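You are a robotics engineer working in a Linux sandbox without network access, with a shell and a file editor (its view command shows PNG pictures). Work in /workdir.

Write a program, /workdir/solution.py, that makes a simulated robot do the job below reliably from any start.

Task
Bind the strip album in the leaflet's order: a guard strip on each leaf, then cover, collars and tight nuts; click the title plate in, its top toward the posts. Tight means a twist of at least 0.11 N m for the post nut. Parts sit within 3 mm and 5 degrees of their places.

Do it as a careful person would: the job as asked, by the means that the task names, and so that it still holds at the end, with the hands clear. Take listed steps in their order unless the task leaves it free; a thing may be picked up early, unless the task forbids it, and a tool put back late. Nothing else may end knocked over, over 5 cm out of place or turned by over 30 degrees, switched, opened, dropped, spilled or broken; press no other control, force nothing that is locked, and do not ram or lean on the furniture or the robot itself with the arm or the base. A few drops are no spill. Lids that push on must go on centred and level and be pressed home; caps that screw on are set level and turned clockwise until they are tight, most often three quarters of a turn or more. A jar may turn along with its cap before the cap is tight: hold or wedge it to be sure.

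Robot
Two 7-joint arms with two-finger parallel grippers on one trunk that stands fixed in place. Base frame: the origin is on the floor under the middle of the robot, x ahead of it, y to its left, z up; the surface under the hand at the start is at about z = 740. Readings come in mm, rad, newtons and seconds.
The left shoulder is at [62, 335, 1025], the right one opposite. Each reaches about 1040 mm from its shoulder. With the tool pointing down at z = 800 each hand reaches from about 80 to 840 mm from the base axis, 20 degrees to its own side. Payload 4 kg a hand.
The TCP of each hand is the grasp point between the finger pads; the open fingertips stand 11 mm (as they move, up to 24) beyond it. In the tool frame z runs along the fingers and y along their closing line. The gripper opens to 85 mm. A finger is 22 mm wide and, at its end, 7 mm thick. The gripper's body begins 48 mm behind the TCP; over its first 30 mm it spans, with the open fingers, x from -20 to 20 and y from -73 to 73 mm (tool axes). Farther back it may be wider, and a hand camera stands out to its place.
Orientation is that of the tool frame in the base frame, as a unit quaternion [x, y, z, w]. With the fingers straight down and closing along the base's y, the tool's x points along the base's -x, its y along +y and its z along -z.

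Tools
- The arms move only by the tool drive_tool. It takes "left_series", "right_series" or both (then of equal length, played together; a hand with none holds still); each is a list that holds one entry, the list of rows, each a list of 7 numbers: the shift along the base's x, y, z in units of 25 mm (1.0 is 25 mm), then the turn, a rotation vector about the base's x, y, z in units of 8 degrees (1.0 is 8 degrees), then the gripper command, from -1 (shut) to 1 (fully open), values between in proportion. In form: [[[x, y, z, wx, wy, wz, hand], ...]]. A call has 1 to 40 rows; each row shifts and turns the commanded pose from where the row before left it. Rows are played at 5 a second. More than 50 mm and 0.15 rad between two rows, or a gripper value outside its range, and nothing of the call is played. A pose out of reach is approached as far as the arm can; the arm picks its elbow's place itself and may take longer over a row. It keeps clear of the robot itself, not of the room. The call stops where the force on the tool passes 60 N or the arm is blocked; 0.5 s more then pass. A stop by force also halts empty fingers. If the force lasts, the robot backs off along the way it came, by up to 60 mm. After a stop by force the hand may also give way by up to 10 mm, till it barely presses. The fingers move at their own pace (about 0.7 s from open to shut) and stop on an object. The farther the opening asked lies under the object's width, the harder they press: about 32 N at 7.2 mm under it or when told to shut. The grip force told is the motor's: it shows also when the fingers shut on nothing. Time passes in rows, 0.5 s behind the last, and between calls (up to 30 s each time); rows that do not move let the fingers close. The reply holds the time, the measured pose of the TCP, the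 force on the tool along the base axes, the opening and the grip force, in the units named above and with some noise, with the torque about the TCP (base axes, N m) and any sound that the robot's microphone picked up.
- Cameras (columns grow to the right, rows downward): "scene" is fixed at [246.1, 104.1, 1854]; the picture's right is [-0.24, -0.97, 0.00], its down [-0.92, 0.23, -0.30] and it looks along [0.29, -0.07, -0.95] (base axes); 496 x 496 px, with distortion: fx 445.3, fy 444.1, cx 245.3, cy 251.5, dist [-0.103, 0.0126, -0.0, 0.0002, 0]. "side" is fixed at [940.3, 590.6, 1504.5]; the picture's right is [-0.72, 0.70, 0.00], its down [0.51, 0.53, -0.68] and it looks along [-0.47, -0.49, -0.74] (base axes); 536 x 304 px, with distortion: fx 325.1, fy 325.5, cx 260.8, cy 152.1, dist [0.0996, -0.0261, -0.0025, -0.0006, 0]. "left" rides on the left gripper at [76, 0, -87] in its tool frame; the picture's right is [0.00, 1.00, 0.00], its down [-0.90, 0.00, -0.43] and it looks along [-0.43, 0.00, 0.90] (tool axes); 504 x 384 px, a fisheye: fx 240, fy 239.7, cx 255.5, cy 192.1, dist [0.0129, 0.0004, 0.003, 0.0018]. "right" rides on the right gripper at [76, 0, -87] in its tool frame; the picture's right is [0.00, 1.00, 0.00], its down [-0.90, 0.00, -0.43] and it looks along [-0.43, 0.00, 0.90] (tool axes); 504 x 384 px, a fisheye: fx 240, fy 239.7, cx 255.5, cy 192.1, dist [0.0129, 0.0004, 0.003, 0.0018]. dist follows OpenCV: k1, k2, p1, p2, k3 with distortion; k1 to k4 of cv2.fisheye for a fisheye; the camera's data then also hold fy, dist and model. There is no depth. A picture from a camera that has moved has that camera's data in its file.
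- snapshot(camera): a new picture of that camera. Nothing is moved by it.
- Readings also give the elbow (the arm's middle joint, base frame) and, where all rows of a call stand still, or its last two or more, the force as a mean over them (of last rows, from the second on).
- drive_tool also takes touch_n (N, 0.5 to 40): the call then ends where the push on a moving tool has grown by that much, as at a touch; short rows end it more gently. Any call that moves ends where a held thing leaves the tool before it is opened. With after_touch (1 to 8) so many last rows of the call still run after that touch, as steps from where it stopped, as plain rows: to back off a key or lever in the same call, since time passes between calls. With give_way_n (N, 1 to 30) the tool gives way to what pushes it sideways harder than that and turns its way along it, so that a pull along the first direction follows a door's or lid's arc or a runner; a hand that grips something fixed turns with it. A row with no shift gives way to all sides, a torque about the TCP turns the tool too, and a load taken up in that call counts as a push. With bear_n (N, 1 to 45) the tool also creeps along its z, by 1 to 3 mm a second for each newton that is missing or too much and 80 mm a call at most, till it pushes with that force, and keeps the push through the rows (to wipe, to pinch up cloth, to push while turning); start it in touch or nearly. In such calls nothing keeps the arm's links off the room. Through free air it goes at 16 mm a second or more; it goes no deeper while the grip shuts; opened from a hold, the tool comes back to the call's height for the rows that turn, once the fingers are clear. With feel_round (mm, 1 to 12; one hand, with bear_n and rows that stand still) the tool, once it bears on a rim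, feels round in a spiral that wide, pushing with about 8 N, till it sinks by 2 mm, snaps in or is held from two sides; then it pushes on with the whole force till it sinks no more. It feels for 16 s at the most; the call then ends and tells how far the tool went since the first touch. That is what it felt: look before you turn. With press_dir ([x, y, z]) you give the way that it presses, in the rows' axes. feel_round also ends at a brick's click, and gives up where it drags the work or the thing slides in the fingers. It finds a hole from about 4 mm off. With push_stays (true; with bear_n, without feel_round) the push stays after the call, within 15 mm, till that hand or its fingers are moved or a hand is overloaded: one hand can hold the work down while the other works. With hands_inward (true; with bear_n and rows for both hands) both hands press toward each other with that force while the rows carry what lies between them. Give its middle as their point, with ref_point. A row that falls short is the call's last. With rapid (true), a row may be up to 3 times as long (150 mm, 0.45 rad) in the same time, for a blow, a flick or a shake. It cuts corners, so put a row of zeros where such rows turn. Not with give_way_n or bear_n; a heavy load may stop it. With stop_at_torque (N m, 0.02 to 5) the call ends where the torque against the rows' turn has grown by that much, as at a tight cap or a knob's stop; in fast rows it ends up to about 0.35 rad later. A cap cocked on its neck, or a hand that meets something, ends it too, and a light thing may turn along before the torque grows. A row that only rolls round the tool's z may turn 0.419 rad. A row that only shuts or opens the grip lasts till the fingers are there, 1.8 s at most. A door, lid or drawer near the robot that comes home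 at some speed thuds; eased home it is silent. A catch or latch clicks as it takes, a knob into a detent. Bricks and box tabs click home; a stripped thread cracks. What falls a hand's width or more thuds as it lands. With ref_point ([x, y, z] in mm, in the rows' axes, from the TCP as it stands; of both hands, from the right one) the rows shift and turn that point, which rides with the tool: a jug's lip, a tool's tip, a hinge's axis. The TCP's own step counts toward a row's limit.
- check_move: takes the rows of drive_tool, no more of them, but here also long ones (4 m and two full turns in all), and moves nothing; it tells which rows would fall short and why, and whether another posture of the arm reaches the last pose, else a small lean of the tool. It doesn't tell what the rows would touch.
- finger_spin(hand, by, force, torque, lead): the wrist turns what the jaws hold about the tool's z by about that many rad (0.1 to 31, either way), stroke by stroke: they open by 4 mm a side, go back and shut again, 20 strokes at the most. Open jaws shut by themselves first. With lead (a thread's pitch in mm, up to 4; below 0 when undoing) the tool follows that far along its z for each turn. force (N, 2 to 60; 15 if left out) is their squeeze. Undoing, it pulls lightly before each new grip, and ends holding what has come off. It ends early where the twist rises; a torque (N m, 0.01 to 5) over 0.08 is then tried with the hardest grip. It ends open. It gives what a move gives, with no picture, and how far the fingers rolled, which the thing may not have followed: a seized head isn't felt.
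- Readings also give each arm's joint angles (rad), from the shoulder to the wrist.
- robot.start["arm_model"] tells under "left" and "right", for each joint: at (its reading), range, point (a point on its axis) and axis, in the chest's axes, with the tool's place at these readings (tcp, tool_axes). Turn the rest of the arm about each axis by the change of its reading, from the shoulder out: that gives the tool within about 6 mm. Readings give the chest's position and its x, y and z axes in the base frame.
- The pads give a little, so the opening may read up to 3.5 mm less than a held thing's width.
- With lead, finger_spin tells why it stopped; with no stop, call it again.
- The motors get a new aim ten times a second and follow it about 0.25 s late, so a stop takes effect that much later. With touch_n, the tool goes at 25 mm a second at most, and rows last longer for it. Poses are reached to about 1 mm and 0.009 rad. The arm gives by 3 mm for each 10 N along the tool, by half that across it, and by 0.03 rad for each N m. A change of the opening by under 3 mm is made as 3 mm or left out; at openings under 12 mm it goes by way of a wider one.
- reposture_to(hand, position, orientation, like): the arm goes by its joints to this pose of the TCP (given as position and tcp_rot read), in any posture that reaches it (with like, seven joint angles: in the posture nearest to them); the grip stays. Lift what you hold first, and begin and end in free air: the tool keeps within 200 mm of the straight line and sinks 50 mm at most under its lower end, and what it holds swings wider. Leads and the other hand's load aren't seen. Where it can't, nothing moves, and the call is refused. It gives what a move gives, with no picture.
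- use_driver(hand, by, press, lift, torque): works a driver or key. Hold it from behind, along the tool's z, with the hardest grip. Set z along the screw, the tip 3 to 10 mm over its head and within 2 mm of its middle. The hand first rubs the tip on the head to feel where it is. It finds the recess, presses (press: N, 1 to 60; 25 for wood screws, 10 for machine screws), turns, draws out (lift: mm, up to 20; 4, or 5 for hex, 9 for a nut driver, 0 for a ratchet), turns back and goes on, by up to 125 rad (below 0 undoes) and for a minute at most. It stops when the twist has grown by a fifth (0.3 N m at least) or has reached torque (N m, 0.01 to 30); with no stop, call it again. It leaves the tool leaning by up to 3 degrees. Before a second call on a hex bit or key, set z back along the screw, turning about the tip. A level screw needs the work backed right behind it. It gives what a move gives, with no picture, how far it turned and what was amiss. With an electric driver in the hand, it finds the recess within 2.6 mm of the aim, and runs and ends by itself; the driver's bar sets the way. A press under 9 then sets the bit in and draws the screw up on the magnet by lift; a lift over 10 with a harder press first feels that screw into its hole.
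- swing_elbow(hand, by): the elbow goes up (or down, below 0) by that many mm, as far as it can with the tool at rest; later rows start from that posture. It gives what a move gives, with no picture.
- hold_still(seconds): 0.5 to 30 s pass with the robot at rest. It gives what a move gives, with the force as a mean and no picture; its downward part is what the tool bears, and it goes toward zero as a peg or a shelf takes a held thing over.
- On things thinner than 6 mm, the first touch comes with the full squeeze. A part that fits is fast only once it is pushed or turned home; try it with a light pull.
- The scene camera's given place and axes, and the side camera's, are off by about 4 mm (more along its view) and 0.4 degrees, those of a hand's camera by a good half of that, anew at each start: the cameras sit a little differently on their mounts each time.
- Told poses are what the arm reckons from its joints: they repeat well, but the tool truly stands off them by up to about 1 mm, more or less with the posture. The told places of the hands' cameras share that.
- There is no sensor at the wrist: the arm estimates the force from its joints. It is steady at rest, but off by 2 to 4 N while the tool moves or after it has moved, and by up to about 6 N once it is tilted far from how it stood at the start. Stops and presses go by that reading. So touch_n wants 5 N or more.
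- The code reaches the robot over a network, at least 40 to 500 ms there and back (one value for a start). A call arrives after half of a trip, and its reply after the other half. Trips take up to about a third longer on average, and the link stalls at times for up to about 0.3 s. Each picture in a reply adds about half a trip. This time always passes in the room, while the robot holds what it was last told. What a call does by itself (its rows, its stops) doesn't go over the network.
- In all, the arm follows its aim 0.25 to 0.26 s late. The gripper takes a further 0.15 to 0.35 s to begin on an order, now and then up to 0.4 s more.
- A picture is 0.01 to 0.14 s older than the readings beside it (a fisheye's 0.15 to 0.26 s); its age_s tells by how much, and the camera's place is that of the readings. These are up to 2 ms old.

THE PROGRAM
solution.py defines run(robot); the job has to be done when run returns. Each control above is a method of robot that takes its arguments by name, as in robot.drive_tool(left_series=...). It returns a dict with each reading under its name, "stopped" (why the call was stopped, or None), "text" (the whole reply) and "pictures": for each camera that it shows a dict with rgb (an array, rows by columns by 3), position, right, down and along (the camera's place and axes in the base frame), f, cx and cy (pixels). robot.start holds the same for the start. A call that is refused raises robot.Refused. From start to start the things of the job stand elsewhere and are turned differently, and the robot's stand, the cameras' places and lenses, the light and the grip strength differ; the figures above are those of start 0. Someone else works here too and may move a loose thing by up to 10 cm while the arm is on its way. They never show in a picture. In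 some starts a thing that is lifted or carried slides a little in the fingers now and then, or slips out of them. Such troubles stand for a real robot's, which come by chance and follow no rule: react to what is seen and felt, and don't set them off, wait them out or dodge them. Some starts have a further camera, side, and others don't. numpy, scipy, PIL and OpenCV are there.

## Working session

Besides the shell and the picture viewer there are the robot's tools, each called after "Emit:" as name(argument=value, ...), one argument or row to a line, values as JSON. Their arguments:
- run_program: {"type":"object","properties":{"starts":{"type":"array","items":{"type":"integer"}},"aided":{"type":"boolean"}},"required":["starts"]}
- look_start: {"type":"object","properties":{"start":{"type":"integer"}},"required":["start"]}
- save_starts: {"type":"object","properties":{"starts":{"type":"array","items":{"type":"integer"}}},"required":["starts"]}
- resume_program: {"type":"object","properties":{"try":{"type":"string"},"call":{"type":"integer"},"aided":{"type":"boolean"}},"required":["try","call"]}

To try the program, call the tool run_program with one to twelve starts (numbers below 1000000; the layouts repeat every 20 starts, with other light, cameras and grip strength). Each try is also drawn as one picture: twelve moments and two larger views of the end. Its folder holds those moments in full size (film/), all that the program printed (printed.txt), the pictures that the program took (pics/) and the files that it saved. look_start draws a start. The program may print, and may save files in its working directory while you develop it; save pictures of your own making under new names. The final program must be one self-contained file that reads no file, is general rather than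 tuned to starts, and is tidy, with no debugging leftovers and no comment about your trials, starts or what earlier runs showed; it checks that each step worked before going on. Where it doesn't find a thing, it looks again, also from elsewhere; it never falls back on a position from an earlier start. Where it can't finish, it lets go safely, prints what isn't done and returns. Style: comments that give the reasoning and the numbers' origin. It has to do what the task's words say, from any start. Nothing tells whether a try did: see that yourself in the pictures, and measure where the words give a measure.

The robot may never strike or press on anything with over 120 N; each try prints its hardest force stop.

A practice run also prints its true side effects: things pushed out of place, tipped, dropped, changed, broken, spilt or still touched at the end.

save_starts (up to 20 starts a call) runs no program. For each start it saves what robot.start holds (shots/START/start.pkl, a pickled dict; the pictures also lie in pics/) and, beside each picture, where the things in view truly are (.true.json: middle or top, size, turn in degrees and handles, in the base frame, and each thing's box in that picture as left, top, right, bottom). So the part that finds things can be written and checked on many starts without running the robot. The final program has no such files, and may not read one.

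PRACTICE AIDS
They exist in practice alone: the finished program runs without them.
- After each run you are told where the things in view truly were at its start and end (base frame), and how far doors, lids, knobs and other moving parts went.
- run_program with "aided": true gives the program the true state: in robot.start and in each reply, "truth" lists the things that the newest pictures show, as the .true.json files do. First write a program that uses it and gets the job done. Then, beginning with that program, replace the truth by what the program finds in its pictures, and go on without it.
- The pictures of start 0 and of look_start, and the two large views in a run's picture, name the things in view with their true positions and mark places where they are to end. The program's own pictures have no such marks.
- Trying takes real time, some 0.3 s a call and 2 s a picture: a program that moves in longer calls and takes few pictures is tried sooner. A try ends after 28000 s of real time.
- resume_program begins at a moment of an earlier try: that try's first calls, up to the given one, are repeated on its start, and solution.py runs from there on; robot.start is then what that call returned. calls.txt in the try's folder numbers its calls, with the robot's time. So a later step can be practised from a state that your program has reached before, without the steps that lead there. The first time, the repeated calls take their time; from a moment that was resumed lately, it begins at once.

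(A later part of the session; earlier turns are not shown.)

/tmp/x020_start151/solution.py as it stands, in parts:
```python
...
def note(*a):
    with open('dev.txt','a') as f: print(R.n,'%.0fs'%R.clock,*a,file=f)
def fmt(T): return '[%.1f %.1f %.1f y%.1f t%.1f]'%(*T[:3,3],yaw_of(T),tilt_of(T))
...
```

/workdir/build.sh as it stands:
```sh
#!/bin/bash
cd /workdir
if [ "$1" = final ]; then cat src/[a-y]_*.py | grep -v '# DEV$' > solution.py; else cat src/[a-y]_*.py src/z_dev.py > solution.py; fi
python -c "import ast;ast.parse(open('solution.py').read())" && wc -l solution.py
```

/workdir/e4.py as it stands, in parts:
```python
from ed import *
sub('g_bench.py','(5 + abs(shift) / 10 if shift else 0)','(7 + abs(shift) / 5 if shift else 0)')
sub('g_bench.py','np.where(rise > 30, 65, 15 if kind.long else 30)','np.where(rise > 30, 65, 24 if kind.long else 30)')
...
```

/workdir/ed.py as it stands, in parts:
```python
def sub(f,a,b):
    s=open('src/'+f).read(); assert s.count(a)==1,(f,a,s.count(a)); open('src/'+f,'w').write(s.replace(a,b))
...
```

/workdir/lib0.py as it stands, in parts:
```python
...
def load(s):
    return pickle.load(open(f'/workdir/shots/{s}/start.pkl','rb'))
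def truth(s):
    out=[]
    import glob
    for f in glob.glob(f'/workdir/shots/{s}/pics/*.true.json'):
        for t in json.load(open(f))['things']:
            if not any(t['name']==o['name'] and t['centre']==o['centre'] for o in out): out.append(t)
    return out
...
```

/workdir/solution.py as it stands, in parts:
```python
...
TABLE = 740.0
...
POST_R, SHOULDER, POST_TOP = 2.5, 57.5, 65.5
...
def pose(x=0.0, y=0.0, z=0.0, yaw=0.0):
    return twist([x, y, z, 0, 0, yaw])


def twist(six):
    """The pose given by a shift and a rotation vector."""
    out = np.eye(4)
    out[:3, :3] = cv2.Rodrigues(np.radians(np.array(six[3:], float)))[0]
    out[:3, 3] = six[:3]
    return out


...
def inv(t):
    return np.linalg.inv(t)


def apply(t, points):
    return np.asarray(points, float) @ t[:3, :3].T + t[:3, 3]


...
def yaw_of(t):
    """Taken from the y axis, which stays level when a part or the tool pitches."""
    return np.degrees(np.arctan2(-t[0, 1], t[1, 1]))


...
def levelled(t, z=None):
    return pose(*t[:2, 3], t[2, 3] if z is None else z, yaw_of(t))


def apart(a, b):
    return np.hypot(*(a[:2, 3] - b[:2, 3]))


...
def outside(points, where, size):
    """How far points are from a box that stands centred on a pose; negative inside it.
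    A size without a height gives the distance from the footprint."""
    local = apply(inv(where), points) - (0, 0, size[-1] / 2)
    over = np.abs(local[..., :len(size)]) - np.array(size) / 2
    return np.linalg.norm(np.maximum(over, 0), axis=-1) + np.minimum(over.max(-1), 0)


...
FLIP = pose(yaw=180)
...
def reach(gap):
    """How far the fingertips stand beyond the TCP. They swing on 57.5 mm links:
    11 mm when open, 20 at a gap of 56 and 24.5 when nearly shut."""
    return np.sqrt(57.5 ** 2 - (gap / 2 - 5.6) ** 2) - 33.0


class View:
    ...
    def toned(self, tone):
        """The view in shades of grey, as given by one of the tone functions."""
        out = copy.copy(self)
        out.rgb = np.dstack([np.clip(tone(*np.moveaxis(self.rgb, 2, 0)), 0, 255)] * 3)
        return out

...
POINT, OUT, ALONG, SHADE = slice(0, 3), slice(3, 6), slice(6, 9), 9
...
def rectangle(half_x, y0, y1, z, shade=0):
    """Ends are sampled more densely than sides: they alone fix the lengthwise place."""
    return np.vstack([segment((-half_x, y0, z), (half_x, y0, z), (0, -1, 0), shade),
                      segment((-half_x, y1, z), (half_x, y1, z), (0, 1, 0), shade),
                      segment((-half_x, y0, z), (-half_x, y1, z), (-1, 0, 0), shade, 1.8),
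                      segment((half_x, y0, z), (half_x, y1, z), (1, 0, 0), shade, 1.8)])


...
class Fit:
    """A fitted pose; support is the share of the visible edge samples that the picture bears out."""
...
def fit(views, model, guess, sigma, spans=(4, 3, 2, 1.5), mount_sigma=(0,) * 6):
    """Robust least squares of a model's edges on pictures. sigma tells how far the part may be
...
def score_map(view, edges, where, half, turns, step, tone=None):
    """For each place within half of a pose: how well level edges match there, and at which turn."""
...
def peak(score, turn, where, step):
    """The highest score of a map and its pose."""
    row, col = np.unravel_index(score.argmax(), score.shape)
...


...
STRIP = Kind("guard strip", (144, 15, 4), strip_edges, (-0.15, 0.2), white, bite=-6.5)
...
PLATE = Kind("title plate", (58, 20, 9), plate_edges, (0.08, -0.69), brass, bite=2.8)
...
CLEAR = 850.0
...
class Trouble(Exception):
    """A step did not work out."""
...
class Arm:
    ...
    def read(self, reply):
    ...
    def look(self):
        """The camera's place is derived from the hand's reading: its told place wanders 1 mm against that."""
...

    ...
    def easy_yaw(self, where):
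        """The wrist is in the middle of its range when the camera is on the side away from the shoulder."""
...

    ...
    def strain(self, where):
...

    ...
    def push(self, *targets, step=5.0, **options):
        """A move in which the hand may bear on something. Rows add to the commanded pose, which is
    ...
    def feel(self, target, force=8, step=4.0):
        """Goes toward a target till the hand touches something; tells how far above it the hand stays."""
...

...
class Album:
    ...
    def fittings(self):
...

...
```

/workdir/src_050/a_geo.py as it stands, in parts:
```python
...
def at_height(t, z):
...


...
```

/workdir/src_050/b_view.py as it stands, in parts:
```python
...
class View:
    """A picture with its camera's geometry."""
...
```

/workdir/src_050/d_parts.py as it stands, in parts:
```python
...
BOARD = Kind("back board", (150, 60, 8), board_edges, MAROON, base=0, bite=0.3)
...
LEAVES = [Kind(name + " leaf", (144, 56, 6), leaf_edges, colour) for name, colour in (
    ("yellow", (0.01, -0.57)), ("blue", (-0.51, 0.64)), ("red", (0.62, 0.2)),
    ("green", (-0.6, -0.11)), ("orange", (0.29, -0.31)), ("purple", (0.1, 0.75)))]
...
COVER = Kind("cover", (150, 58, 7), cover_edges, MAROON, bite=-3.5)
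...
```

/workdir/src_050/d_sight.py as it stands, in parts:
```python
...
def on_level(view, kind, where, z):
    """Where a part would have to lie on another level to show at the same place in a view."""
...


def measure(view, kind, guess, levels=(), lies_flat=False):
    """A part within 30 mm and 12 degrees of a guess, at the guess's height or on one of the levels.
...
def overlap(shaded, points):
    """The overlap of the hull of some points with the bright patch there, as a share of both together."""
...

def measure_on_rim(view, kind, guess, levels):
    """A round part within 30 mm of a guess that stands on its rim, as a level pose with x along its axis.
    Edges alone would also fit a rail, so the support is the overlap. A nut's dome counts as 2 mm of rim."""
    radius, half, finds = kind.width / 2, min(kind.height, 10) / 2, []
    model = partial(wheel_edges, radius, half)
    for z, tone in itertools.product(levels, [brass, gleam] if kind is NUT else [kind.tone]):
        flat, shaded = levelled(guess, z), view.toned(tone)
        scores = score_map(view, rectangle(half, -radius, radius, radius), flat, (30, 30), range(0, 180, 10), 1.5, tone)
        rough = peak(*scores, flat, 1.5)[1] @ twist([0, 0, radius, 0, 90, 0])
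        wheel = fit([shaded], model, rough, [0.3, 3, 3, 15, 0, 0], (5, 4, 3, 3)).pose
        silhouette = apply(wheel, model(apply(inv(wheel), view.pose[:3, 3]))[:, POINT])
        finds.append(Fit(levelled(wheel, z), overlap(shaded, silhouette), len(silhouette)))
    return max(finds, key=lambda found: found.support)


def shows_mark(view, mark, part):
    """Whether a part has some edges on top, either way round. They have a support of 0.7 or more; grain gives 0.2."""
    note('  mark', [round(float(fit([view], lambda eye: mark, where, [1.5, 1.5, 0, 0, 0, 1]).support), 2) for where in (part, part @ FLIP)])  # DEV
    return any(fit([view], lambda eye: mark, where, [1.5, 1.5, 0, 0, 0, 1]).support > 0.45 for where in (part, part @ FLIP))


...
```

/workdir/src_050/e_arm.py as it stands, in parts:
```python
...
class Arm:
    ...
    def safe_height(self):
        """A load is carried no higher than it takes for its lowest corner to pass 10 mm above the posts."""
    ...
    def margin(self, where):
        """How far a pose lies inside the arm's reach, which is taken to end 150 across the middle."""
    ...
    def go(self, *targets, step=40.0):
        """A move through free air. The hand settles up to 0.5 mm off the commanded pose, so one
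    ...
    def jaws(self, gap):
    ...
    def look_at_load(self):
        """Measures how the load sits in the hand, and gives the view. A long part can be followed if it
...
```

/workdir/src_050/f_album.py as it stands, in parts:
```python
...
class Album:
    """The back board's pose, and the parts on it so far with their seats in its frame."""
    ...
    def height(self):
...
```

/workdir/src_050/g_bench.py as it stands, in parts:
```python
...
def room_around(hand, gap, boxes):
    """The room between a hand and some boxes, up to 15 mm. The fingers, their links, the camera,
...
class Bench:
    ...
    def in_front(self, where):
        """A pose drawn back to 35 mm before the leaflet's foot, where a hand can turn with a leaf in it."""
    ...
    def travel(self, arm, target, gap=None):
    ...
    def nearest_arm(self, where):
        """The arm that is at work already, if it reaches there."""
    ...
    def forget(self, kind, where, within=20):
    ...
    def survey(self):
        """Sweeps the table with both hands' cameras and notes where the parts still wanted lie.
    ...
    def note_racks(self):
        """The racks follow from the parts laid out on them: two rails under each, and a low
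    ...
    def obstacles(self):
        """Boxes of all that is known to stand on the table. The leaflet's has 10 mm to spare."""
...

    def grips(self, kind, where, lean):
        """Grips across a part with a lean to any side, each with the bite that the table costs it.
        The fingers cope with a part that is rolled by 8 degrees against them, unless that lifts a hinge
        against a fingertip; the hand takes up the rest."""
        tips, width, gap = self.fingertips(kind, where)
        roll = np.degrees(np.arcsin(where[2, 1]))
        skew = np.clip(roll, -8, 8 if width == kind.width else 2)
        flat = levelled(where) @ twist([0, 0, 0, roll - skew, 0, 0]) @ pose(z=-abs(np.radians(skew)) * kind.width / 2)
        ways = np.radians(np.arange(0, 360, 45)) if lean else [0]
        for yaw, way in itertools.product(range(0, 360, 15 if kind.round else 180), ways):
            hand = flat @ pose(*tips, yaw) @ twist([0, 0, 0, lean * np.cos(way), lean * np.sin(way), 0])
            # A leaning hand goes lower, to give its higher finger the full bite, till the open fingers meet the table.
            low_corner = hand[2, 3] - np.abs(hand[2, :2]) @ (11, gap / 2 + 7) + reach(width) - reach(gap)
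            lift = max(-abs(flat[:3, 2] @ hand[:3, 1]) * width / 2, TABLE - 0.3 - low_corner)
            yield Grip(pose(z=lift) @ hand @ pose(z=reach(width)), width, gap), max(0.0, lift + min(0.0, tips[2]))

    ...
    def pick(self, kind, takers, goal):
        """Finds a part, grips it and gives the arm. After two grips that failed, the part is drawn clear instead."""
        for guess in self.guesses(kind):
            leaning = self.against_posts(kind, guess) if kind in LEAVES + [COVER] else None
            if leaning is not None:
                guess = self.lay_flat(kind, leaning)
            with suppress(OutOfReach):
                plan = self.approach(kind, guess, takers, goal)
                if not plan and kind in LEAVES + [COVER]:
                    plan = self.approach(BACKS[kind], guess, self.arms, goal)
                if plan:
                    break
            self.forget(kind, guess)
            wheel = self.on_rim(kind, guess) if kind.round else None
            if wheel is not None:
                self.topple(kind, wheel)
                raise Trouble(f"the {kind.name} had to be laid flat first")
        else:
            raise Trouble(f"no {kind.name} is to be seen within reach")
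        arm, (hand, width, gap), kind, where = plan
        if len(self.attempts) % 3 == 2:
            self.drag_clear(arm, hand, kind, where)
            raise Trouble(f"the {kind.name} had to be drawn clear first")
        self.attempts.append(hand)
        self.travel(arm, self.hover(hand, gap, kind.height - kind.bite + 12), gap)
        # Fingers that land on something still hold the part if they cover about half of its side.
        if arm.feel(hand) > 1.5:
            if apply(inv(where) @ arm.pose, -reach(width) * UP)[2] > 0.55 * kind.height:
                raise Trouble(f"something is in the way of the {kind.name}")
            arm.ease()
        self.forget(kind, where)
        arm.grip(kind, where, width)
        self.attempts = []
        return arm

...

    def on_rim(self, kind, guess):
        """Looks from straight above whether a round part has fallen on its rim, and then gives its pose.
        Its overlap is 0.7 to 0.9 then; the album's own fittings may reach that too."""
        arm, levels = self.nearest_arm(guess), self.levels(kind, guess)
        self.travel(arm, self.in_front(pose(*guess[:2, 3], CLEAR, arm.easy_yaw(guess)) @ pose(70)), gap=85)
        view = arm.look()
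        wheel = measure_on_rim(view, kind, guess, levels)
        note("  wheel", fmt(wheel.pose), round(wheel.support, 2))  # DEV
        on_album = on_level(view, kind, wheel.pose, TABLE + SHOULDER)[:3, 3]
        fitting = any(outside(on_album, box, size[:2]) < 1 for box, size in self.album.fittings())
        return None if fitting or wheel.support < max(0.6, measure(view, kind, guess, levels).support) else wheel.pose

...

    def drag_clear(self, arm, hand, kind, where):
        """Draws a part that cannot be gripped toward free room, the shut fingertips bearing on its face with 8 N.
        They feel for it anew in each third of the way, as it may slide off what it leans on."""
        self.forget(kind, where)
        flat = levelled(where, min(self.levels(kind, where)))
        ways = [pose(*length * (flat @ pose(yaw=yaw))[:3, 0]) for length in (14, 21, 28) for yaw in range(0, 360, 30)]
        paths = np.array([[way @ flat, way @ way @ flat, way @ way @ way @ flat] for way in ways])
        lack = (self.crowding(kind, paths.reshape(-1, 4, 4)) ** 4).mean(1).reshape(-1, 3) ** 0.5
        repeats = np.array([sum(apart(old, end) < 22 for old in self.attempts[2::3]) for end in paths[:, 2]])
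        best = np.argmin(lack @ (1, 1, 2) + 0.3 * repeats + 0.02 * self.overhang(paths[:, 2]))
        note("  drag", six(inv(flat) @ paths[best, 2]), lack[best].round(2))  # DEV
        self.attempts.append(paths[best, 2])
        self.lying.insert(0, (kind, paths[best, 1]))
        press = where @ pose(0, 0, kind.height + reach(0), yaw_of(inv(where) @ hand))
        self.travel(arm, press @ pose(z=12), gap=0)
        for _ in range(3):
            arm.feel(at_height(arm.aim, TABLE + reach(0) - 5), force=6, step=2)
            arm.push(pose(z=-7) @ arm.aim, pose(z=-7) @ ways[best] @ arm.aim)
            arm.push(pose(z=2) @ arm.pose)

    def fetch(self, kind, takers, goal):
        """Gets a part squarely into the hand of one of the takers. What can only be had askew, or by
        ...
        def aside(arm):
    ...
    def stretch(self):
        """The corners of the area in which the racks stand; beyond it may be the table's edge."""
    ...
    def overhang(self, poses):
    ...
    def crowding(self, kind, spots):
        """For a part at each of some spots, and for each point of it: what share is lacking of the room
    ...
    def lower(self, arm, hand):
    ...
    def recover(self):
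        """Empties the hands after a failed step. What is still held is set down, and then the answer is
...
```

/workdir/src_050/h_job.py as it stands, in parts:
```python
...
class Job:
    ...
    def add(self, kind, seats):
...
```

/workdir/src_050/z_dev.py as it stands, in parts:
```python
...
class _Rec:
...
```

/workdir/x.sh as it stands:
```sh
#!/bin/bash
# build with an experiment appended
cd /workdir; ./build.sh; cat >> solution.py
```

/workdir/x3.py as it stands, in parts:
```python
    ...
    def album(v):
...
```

```bash
cd /workdir && cat > e_tmp.py <<'E'
from ed import *
s=open('src/d_sight.py').read()
a=s.index('def measure_on_rim'); b=s.index('def shows_mark')
s=s[:a]+'''def measure_on_edge(view, kind, guess, levels):
    """A narrow part within 30 mm of a guess that stands on its edge, as a level pose with x out of its face.
    Edges alone would also fit a rail, so the support is the overlap. A nut's dome counts as 2 mm of rim."""
    radius, half, finds = kind.width / 2, min(kind.height, 10) / 2, []
    section = rectangle(half, -kind.length / 2, kind.length / 2, radius, -1)
    if kind.round:
        model, pitches, sigma = partial(wheel_edges, radius, half), [90], [0.3, 3, 3, 15, 0, 0]
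    else:
        model, pitches, sigma = partial(outline, section, kind.width), (0, 18, -18) if kind.long else [0], [3, 3, 0.3, 0, 0, 5]
    for z, tone in itertools.product(levels, [brass, gleam] if kind.tone is brass else [kind.tone]):
        flat, shaded = levelled(guess, z), view.toned(tone)
        scores = score_map(view, section, flat, (30, 30), np.arange(0, 180, min(10, 210 / kind.length)), 1.5, tone)
        for pitch in pitches:
            rough = peak(*scores, flat, 1.5)[1] @ twist([0, 0, radius, 0, pitch, 0])
            where = fit([shaded], model, rough, sigma, (5, 4, 3, 3)).pose
            silhouette = apply(where, model(apply(inv(where), view.pose[:3, 3]))[:, POINT])
            finds.append(Fit(levelled(where, z), overlap(shaded, silhouette), len(silhouette)))
    return max(finds, key=lambda found: found.support)


'''+s[b:]
open('src/d_sight.py','w').write(s)

sub('g_bench.py','''    def grips(self, kind, where, lean):''','''    def too_steep(self, kind, where):
        """Whether a strip leans by more than 22 degrees with its low edge on a floor, which keeps a finger off that edge."""
        return kind is STRIP and abs(where[2, 1]) > np.sin(np.radians(22)) and where[2, 3] < min(self.levels(kind, where)) + 11

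    def grips(self, kind, where, lean):''')
sub('g_bench.py','''        roll = np.degrees(np.arcsin(where[2, 1]))
''','''        roll = 0.0 if self.too_steep(kind, where) else np.degrees(np.arcsin(where[2, 1]))
''')
sub('g_bench.py','''        """Finds a part, grips it and gives the arm. After two grips that failed, the part is drawn clear instead."""
        for guess''','''        """Finds a part, grips it and gives the arm. After two grips that failed, the part is drawn clear instead.
        Round parts often land on their edge; a strip or the plate seldom does, so that is looked into last."""
        missed = []
        for guess''')
sub('g_bench.py','''            wheel = self.on_rim(kind, guess) if kind.round else None
            if wheel is not None:
                self.topple(kind, wheel)
                raise Trouble(f"the {kind.name} had to be laid flat first")
        else:
''','''            missed.append(guess)
            if kind.round:
                self.topple_if_on_edge(kind, [guess])
        else:
            if kind in (STRIP, PLATE):
                self.topple_if_on_edge(kind, missed)
''')
sub('g_bench.py','''        self.attempts.append(hand)
        self.travel(arm, self.hover''','''        self.attempts.append(hand)
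        if self.too_steep(kind, where):
            self.topple(kind, where @ pose(0, 0, kind.height / 2, 90))
        self.travel(arm, self.hover''')
s=open('src/g_bench.py').read()
a=s.index('    def on_rim'); b=s.index('    def drag_clear')
s=s[:a]+'''    def topple_if_on_edge(self, kind, guesses):
        """Looks from straight above whether a part stands on its edge at one of some places, and then topples it.
        Its overlap is 0.7 to 0.9 then; the album's own fittings may reach that too."""
        finds = []
        for guess in guesses:
            arm, levels = self.nearest_arm(guess), self.levels(kind, guess)
            self.travel(arm, self.in_front(pose(*guess[:2, 3], CLEAR, arm.easy_yaw(guess)) @ pose(70)), gap=85)
            view = arm.look()
            found = measure_on_edge(view, kind, guess, levels)
            note("  wheel", fmt(found.pose), round(found.support, 2))  # DEV
            on_album = on_level(view, kind, found.pose, TABLE + SHOULDER)[:3, 3]
            fitting = any(outside(on_album, box, size[:2]) < 1 for box, size in self.album.fittings())
            if not fitting and found.support >= max(0.6, measure(view, kind, found.pose @ pose(yaw=90), levels).support):
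                finds.append(found)
        if finds:
            self.topple(kind, max(finds, key=lambda found: found.support).pose)

    def topple(self, kind, where):
        """Lays a part flat that stands on its edge with x out of its face, after which the step begins anew.
        Bearing on its top with 4 N, the shut fingertips slide it toward the roomier side, or off what it leans on.
        Then they push it over from behind, rising as they go so that it cannot slide."""
        def merit(hand):
            return min(room_around(hand, 0, self.obstacles()), 3) - apart(hand, where) / 10 - (arm.strain(hand) / 140) ** 6

        def tips(x, z, yaw):
            return foot @ pose(x, 0, z + reach(0), yaw)

        self.forget(kind, where)
        arm, levels, sides = self.nearest_arm(where), self.levels(kind, where), np.array([where, where @ FLIP])
        feet = np.array([levelled(side, min(levels)) for side in sides])
        lack = sum(self.crowding(kind, feet @ pose(x, 0, 0, 90)).mean(1) for x in (20, 40))
        foot = feet[np.argmin(lack + 0.01 * self.overhang(feet @ pose(40)) + sides[:, 2, 0])]
        self.lying.insert(0, (kind, foot @ pose(35, 0, 0, 90)))
        x, z, yaw = max(itertools.product((0, 5, 9), [kind.width], range(0, 360, 90)), key=lambda way: merit(tips(*way)))
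        note("  topple", fmt(where), fmt(foot), x, yaw)  # DEV
        self.travel(arm, tips(x, z + np.ptp(levels) + 5, yaw), gap=0)
        z += arm.feel(tips(x, z - 8, yaw), force=6, step=1.5) - 8
        arm.push(tips(x, z - 3, yaw), tips(x + 28, z - 3, yaw), tips(x + 28, z + 4, yaw), tips(6, z + 4, yaw), step=3)
        arm.feel(tips(6, z - 10, yaw), force=6)
        arm.push(tips(28, z, yaw))
        raise Trouble(f"the {kind.name} had to be laid flat first")

'''+s[b:]
open('src/g_bench.py','w').write(s)
sub('g_bench.py','''        press = where @ pose(0, 0, kind.height + reach(0), yaw_of(inv(where) @ hand))
''','''        face = levelled(where) if self.too_steep(kind, where) else where
        press = face @ pose(0, 0, kind.height + reach(0), yaw_of(inv(face) @ hand))
''')
E
python e_tmp.py && ./build.sh && cp final_050.py solution.py; cat lib0.py | head -30; ls shots | tr '\n' ' '; cat shots/0/*scene*.true.json 2>/dev/null | head -c 700; ls shots/0 shots/0/pics
```

```text
2076 solution.py
import pickle, json, numpy as np, cv2
from PIL import Image
def load(s):
    return pickle.load(open(f'/workdir/shots/{s}/start.pkl','rb'))
def truth(s):
    out=[]
    import glob
    for f in glob.glob(f'/workdir/shots/{s}/pics/*.true.json'):
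        for t in json.load(open(f))['things']:
            if not any(t['name']==o['name'] and t['centre']==o['centre'] for o in out): out.append(t)
    return out
def up(a,k=2): return cv2.resize(a,None,fx=k,fy=k,interpolation=cv2.INTER_CUBIC)
def save(a,n): Image.fromarray(a).save('/workdir/v/'+n+'.png')
import glob,os
def pic(run,n):
    f=glob.glob(f'/workdir/runs/{run}*/pics/{n:03d}_*.png')[0]
    d=json.load(open(f[:-4]+'.json')); d={k:(np.array(v) if isinstance(v,list) else v) for k,v in d.items()}
    d['rgb']=np.array(Image.open(f).convert('RGB')); return d
def grid(ims,n):
    ims=list(ims)
    h=max(i.shape[0] for i in ims); w=max(i.shape[1] for i in ims)
    ims=[np.pad(i if i.ndim==3 else np.dstack([i]*3),((0,h-i.shape[0]),(0,w-i.shape[1]),(0,0))) for i in ims]
    while len(ims)%n: ims.append(ims[0]*0)
    return np.vstack([np.hstack(ims[i:i+n]) for i in range(0,len(ims),n)])
def axes(p):
    M=np.array([p['right'],p['down'],p['along']],float); u,_,vt=np.linalg.svd(M); return u@vt
def project(p,P):
    c=(np.asarray(P,float)-p['position'])@axes(p).T; k=p['dist']
    if p['model']=='fisheye':
        r=np.hypot(c[...,0],c[...,1])+1e-9; t=np.arctan2(r,c[...,2]); t2=t*t
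0 1 10 100 101 102 103 104 105 106 107 108 109 11 110 111 112 113 114 115 116 117 118 119 12 120 121 122 123 124 125 126 127 128 129 13 130 131 132 133 134 135 136 137 138 139 14 140 141 142 143 144 145 146 147 148 149 15 150 151 152 153 154 155 156 157 158 159 16 160 161 162 163 164 165 166 167 168 169 17 170 171 172 173 174 175 176 177 178 179 18 19 2 3 4 5 6 7 8 9 shots/0:
pics
start.pkl

shots/0/pics:
000_left.json
000_left.png
000_left.true.json
000_right.json
000_right.png
000_right.true.json
000_scene.json
000_scene.png
000_scene.true.json
000_side.json
000_side.png
000_side.true.json
```

Emit:
save_starts(
  starts=[259],
)

```text
shots/259: start.pkl, pics/000_scene.true.json, pics/000_right.true.json, pics/000_left.true.json, pics/000_side.true.json
```

```bash
cd /workdir && python -c "
from lib0 import *
for t in truth(259)[:3]: print(t)
print(sorted({t['name'] for t in truth(259)}))
print(len(truth(259)))
"; cat > xs.py <<'E'
import random as rd
def upright(b,giver):
    middle=pose(400,0,920,180); aside=lambda a: middle@pose(0,-250*a.side)
    taker=next(a for a in b.arms if a is not giver)
    b.travel(giver,aside(giver)); giver.look_at_load()
    offer=middle@twist([0,0,0,90*giver.side,0,0]); part=offer@giver.held; c=apply(part,(0,0,2))
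    hand=pose(362,c[1],c[2]+1.5+reach(4),180); taker.order=20
    giver.go(offer); taker.go(aside(taker)@pose(z=80),hand@pose(z=50)); taker.go(hand,step=10); taker.jaws(0)
    giver.load=None; giver.jaws(30); giver.go(giver.aim@pose(z=60),aside(giver))
    taker.load,taker.width,taker.held=STRIP,4,inv(hand)@part
    return taker,inv(pose(*c,180))@hand
def place(b,arm,rel,F,lean):
    C=F@twist([0,0,1+2*np.sin(np.radians(lean)),-lean,0,0])@pose(z=7.5)
    hand=min((C@rel,C@FLIP@rel),key=arm.strain)
    b.travel(arm,pose(z=12)@hand); arm.feel(hand,force=6); arm.load=None; arm.jaws(14); arm.go(arm.aim@pose(z=25),step=8)
    b.lying.insert(0,(STRIP,F@pose(rd.uniform(-12,12),rd.uniform(-12,12),0,rd.uniform(-20,20))))
def stand_strip(b,giver,what):
    taker=next(a for a in b.arms if a is not giver); A=job.album
    for _ in range(3000):
        if what=='open':
            lo,hi=b.stretch(); F=pose(rd.uniform(lo[0],hi[0]),rd.uniform(lo[1],hi[1]),TABLE,rd.uniform(0,360)); lean=0
            if b.crowding(STRIP,F[None]).max()>0.6: continue
        elif what=='posts':
            lean=rd.choice((15,25,35)); F=A.pose@pose(0,15-15*np.sin(np.radians(lean))-1,A.height())
        else:
            lean=rd.choice((15,25,35,40)); rail=rd.choice(b.rails)[0]
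            F=rail@pose(yaw=rd.choice((90,-90)))@pose(0,-8-10*np.tan(np.radians(lean)))
            if any(k.long and apart(w,F)<120 or apart(w,F)<60 for k,w in b.lying) or apart(F,A.pose)<130: continue
        if taker.margin(levelled(F,800)@twist([0,0,0,-lean,0,0]))>10: break
    else: return drop(b,giver,'rails')
    arm,rel=upright(b,giver); place(b,arm,rel,F,lean); note('STOOD',what,lean,fmt(F))
def drop(b,arm,what):
    A=job.album
    for _ in range(300):
        if what=='edge': spot=A.pose@pose(rd.uniform(-40,40),rd.choice((-1,1))*rd.uniform(26,35),0,rd.uniform(-15,15))
        elif what=='tips': spot=A.pose@pose(rd.uniform(-20,20),rd.uniform(12,28),0,rd.uniform(-8,8))
        else:
            spot=rd.choice(b.rails)[0]@pose(rd.uniform(-15,15),rd.uniform(-50,50),0,90+rd.uniform(-25,25))
            if any(k.long and apart(w,spot)<100 for k,w in b.lying): continue
        if arm.margin(levelled(spot,CLEAR))>10: break
    hand=min((levelled(t@inv(arm.held),arm.safe_height()) for t in (spot,spot@FLIP)),key=arm.strain)
    try: b.travel(arm,hand); arm.jaws(40); arm.jaws(5)
    except Trouble as t: note('DROP',what,fmt(spot))
def stand_plate(b,arm):
    def hand(spot,pitch,h): return spot@twist([0,0,h,0,pitch,0])@pose(z=reach(58)-2)
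    boxes=b.obstacles(); lo,hi=b.stretch()
    for _ in range(5000):
        s=pose(rd.uniform(lo[0],hi[0]),rd.uniform(-300,300),TABLE); s=s@pose(yaw=arm.easy_yaw(s)+rd.uniform(-45,25)*arm.side)
        if all(arm.margin(e)>20 and room_around(e,70,boxes)>6 for e in (hand(s,-28,7),hand(s,62,11))) and b.crowding(PLATE,(s@pose(yaw=90))[None]).max()<0.45: break
    else: return drop(b,arm,'edge')
    h=min((s@pose(yaw=y)@inv(arm.held) for y in (90,-90)),key=arm.strain); b.travel(arm,at_height(h,CLEAR)); b.lower(arm,h)
    b.travel(arm,hand(s,0,30),gap=68); arm.go(hand(s,-28,20)); arm.push(hand(s,-28,4)); arm.jaws(50)
    arm.push(*(hand(s,p,14) for p in np.linspace(-28,62,13)),hand(s,62,11),step=40); arm.jaws(68)
    arm.go(hand(s,62,40),step=8); arm.go(hand(s,0,50)); note('STOOD plate',fmt(s))
    b.lying[0]=(PLATE,b.lying[0][1]@pose(rd.uniform(-12,12),rd.uniform(-12,12),0,rd.uniform(-20,20)))
def get(b,kind):
    b.attempts=[]
    for i in range(6):
        try:
            b.recover(); arm=b.fetch(kind,b.arms,job.album.pose); arm.go(at_height(arm.aim,CLEAR)); arm.look_at_load(); note('FETCHED',kind.name,i); return arm
        except Trouble as t: note('TROUBLE',t)
    note('FAILED',kind.name); b.recover()
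def cycle(b,plan):
    dead=set()
    for what in plan:
        kind=PLATE if what.startswith('plate') else STRIP
        if kind in dead or R.n>LAST-60: continue
        arm=next((a for a in b.arms if a.load is kind),None) or get(b,kind)
        if arm:
            try:
                if what=='plate': stand_plate(b,arm)
                elif what in ('open','posts','rail'): stand_strip(b,arm,what)
                else: drop(b,arm,what.replace('plate ',''))
            except Trouble as t: note('SETUP',t)
        if not arm or not get(b,kind): dead.add(kind)
    note('DONE'); raise _End
PLAN=['open','rail','plate','plate','posts','edge','tips','rails','open','rail','plate edge','plate edge','edge','tips','posts','rails','rail']*3
E
cat > xs259.py <<'E'
import json
def experiment(job):
    b=job.bench; rd.seed(3); T=[]
    for f in _gl.glob('/workdir/shots/259/pics/*.true.json'):
        T+=[t for t in json.load(open(f))['things'] if not any(t['centre']==o['centre'] for o in T)]
    K={'guard strip':STRIP,'album cover':COVER,'title plate':PLATE}|{k.name.replace(' leaf',' album leaf'):k for k in LEAVES}
    b.lying=[(K[t['name']],pose(*t['centre'][:2],750,t['yaw'])) for t in T if t['name'] in K]; b.note_racks()
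    job.album=b.album=A=Album(pose(470,-76,740,-39))
    for kind,seats in job.todo[:11]: A.parts.append((kind,seats[0])); b.wanted[kind]-=1
    b.wanted[BOARD]=0; b.survey()
    for arm in b.arms:
        views=[]
        for above in sorted((A.pose@pose(0,0,135,yaw) for yaw in range(0,360,90)),key=arm.winding):
            if arm.strain(above)<150: b.travel(arm,above,gap=85); views.append(arm.look())
        f=fit(views,leaf_edges,A.pose@pose(z=38),[2,2,.3,0,0,2],(16,12,8,5,4,3,2,1.5),[4,4,3,.3,.3,.3]); arm.mount=arm.mount@f.fix
        note('cal',f.support,six(f.fix)); note('mount',arm.name,arm.mount.tolist())
    cycle(b,PLAN)
LAST=640
_init=_Rec.__init__
def _i(s,r):
    _init(s,r); d=_pk.load(open('/workdir/shots/259/start.pkl','rb')); P={}
    for h in ('left','right'):
        def tp(q): t=np.eye(4); t[:3,:3]=Rotation.from_quat(q[h+'_tcp_rot']).as_matrix(); t[:3,3]=q[h+'_position']; return t
        c=tp(s.start)@inv(tp(d))@View(d['pictures'][h]).pose
        P[h]=dict(d['pictures'][h],position=c[:3,3],right=c[:3,0],down=c[:3,1],along=c[:3,2])
    s.start=dict(s.start,pictures=P)
_Rec.__init__=_i
E
```

```text
{'name': 'album back board', 'centre': [475.0, -78.0, 773.0], 'size': [150.0, 60.0, 66.0], 'yaw': -39.0, 'tilt': 0, 'foot_top_z': [740.0, 805.0], 'box': [226, 147, 274, 180]}
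{'name': 'yellow album leaf', 'centre': [597.0, -267.0, 753.0], 'size': [144.0, 56.0, 6.0], 'yaw': -92.0, 'tilt': 0, 'foot_top_z': [750.0, 756.0], 'box': [292, 178, 331, 218]}
{'name': 'guard strip', 'centre': [360.0, 315.0, 752.0], 'size': [144.0, 15.0, 4.0], 'yaw': -91.0, 'tilt': 0, 'foot_top_z': [750.0, 754.0], 'box': [181, 99, 193, 121]}
['album back board', 'album cover', 'blue album leaf', 'green album leaf', 'guard strip', 'orange album leaf', 'post collar', 'purple album leaf', 'red album leaf', 'yellow album leaf']
16
```

```bash
cd /workdir && cat xs.py xs259.py | ./x.sh
```

```text
2076 solution.py
```

Emit:
resume_program(
  try="050_start259",
  call=282,
  aided=true,
)

```text
start 259: the program ran to its end; ended at 1869 s after 573 calls; force stops 0; side effects: none; picture: runs/052_start259/film.png
truly, at the start (base frame, mm): album back board middle [475.0, -78.0, 773.0], turned -39.0 degrees; yellow album leaf middle [597.0, -267.0, 753.0], turned -92.0 degrees; guard strip middle [360.0, 315.0, 752.0], turned -91.0 degrees; blue album leaf middle [330.0, 123.0, 753.0], turned -97.0 degrees; guard strip middle [405.0, 314.0, 752.0], turned -91.0 degrees; red album leaf middle [510.0, -263.0, 753.0], turned -92.0 degrees; guard strip middle [450.0, 313.0, 752.0], turned -91.0 degrees; green album leaf middle [503.0, 103.0, 753.0], turned -97.0 degrees; guard strip middle [495.0, 313.0, 752.0], turned -91.0 degrees; orange album leaf middle [423.0, -259.0, 753.0], turned -92.0 degrees; guard strip middle [540.0, 312.0, 752.0], turned -91.0 degrees; purple album leaf middle [416.0, 113.0, 753.0], turned -97.0 degrees; guard strip middle [585.0, 311.0, 752.0], turned -91.0 degrees; album cover middle [557.0, -448.0, 753.0], turned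 -123.0 degrees; post collar middle [317.0, -108.0, 743.0], turned -24.0 degrees; post collar middle [305.0, -21.0, 743.0], turned 32.0 degrees
truly, at the end (base frame, mm): album back board middle [469.0, -84.0, 773.0], turned -36.0 degrees; yellow album leaf middle [469.0, -83.0, 751.0], turned -36.0 degrees; guard strip middle [481.0, -67.0, 752.0], turned -36.0 degrees; blue album leaf middle [469.0, -83.0, 757.0], turned -36.0 degrees; guard strip middle [481.0, -68.0, 764.0], turned -36.0 degrees; red album leaf middle [469.0, -84.0, 763.0], turned -36.0 degrees; guard strip middle [481.0, -68.0, 758.0], turned -36.0 degrees; green album leaf middle [469.0, -85.0, 769.0], turned -36.0 degrees; guard strip middle [481.0, -68.0, 770.0], turned -36.0 degrees; orange album leaf middle [469.0, -84.0, 775.0], turned -36.0 degrees; guard strip middle [481.0, -68.0, 776.0], turned 144.0 degrees; purple album leaf middle [469.0, -84.0, 781.0], turned -36.0 degrees; guard strip middle [430.0, 252.0, 742.0], turned 176.0 degrees; album cover middle [557.0, -448.0, 753.0], turned -123.0 degrees; post collar middle [317.0, -108.0, 743.0], turned -24.0 degrees; post collar middle [305.0, -21.0, 743.0], turned 32.0 degrees
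Stopped: the left arm fell short. Not done: yellow leaf, guard strip, blue leaf, guard strip, red leaf, guard strip, green leaf, guard strip, orange leaf, guard strip, purple leaf, guard strip, cover, title plate, collar, collar, nut, nut.
Once more: the left arm fell short.
Once more: the left arm fell short.
While clearing away: the left arm fell short.
Once more: the left arm refused: row 4 steps farther than a row can; nothing moved.
Once more: the left arm refused: row 4 steps farther than a row can; nothing moved.
While clearing away: the left arm refused: row 4 steps farther than a row can; nothing moved.
```

```bash
cd /workdir; cp final_050.py solution.py; d=$(ls -d runs/051*); grep -E "STOOD|DROP|FETCHED|FAILED|TROUBLE|SETUP|DONE|STOPPED|cal |wheel|topple" $d/dev.txt | cut -c1-130
```

```text
ls: cannot access 'runs/051*': No such file or directory
grep: /dev.txt: No such file or directory
```

```bash
cd /workdir && d=runs/052_start259; grep -E "STOOD|DROP|FETCHED|FAILED|TROUBLE|SETUP|DONE|STOPPED|cal |wheel|topple" $d/dev.txt | cut -c1-130; ls $d/pics/*.png | wc -l
```

```text
22 674s cal 0.9178082191780822 [-0.4 1.3 -0.7 -0.2 -0.1 -0.0]
29 694s cal 0.7588652482269503 [1.7 1.7 1.9 -0.1 -0.3 -0.1]
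35 707s TROUBLE something is in the way of the guard strip
42 718s TROUBLE the guard strip is not in the fingers
110 894s   wheel [551.5 118.2 740.0 y23.9 t0.0] 0.66
112 896s   wheel [551.8 117.7 740.0 y23.9 t0.0] 0.66
114 900s   wheel [462.0 -64.9 797.5 y50.7 t0.0] 0.43
116 903s   wheel [276.7 -81.6 750.0 y0.3 t0.0] 0.53
118 907s   wheel [442.2 -77.7 784.0 y50.7 t0.0] 0.5
120 909s   wheel [452.5 -59.5 797.5 y50.7 t0.0] 0.53
122 913s   wheel [551.8 118.4 740.0 y23.9 t0.0] 0.66
124 917s   wheel [274.0 -121.7 750.0 y0.1 t0.0] 0.49
126 922s   wheel [274.3 -219.0 750.0 y179.9 t0.0] 0.49
126 922s   topple [551.8 118.4 740.0 y23.9 t0.0] [551.8 118.4 740.0 y23.9 t0.0] 0 180
131 941s TROUBLE the guard strip had to be laid flat first
147 972s TROUBLE the guard strip had to be drawn clear first
158 994s FETCHED guard strip 4
171 1029s STOOD open 0 [408.0 -438.0 740.0 y-48.4 t0.0]
238 1212s   wheel [408.0 -438.0 740.0 y41.4 t0.0] 0.77
240 1214s   wheel [408.2 -438.0 740.0 y41.5 t0.0] 0.76
242 1218s   wheel [453.9 -61.0 797.5 y50.7 t0.0] 0.52
244 1222s   wheel [275.3 -52.5 750.0 y-0.2 t0.0] 0.52
246 1225s   wheel [283.1 -63.3 750.0 y-6.2 t0.0] 0.0
248 1229s   wheel [408.7 -437.7 740.0 y41.5 t0.0] 0.74
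250 1234s   wheel [273.6 -101.8 750.0 y-0.0 t0.0] 0.49
252 1237s   wheel [273.6 -174.2 750.0 y-0.0 t0.0] 0.48
252 1237s   topple [408.0 -438.0 740.0 y41.4 t0.0] [408.0 -438.0 740.0 y-138.6 t0.0] 0 270
257 1256s TROUBLE the guard strip had to be laid flat first
267 1269s FETCHED guard strip 1
280 1301s STOOD rail 40 [501.1 87.5 740.0 y173.0 t0.0]
300 1348s FETCHED guard strip 0
315 1377s FETCHED title plate 0
316 1384s DROP edge [515.8 -72.9 740.0 y-24.6 t0.0]
336 1413s TROUBLE the title plate is not in the fingers
365 1459s FETCHED title plate 1
366 1464s DROP edge [434.8 -83.3 740.0 y-52.1 t0.0]
388 1496s FETCHED title plate 0
401 1522s FETCHED guard strip 0
416 1557s STOOD posts 35 [473.4 -71.8 784.0 y-39.0 t0.0]
426 1570s FETCHED guard strip 0
429 1576s DROP edge [469.0 -116.8 740.0 y-47.5 t0.0]
441 1597s FETCHED guard strip 0
444 1604s DROP tips [486.5 -62.4 740.0 y-34.7 t0.0]
460 1634s TROUBLE something is in the way of the guard strip
466 1644s TROUBLE something is in the way of the guard strip
481 1672s TROUBLE the guard strip had to be drawn clear first
491 1686s FETCHED guard strip 3
494 1695s DROP rails [369.9 284.3 740.0 y9.3 t0.0]
504 1708s FETCHED guard strip 0
517 1740s STOOD open 0 [434.1 -392.0 740.0 y166.6 t0.0]
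538 1782s FETCHED guard strip 0
548 1810s SETUP the left arm stopped in row 12 (left hand): the held thing left the tool; the commanded pose is now the measured o
550 1817s TROUBLE the left arm fell short
552 1822s TROUBLE the left arm fell short
554 1827s TROUBLE the left arm fell short
556 1831s TROUBLE the left arm fell short
558 1836s TROUBLE the left arm fell short
560 1841s TROUBLE the left arm fell short
560 1841s FAILED guard strip
562 1846s STOPPED the left arm fell short
564 1850s TROUBLE the left arm fell short
566 1855s TROUBLE the left arm fell short
570 1868s TROUBLE the left arm refused: row 4 steps farther than a row can; nothing moved
570 1868s TROUBLE the left arm refused: row 4 steps farther than a row can; nothing moved
169
```

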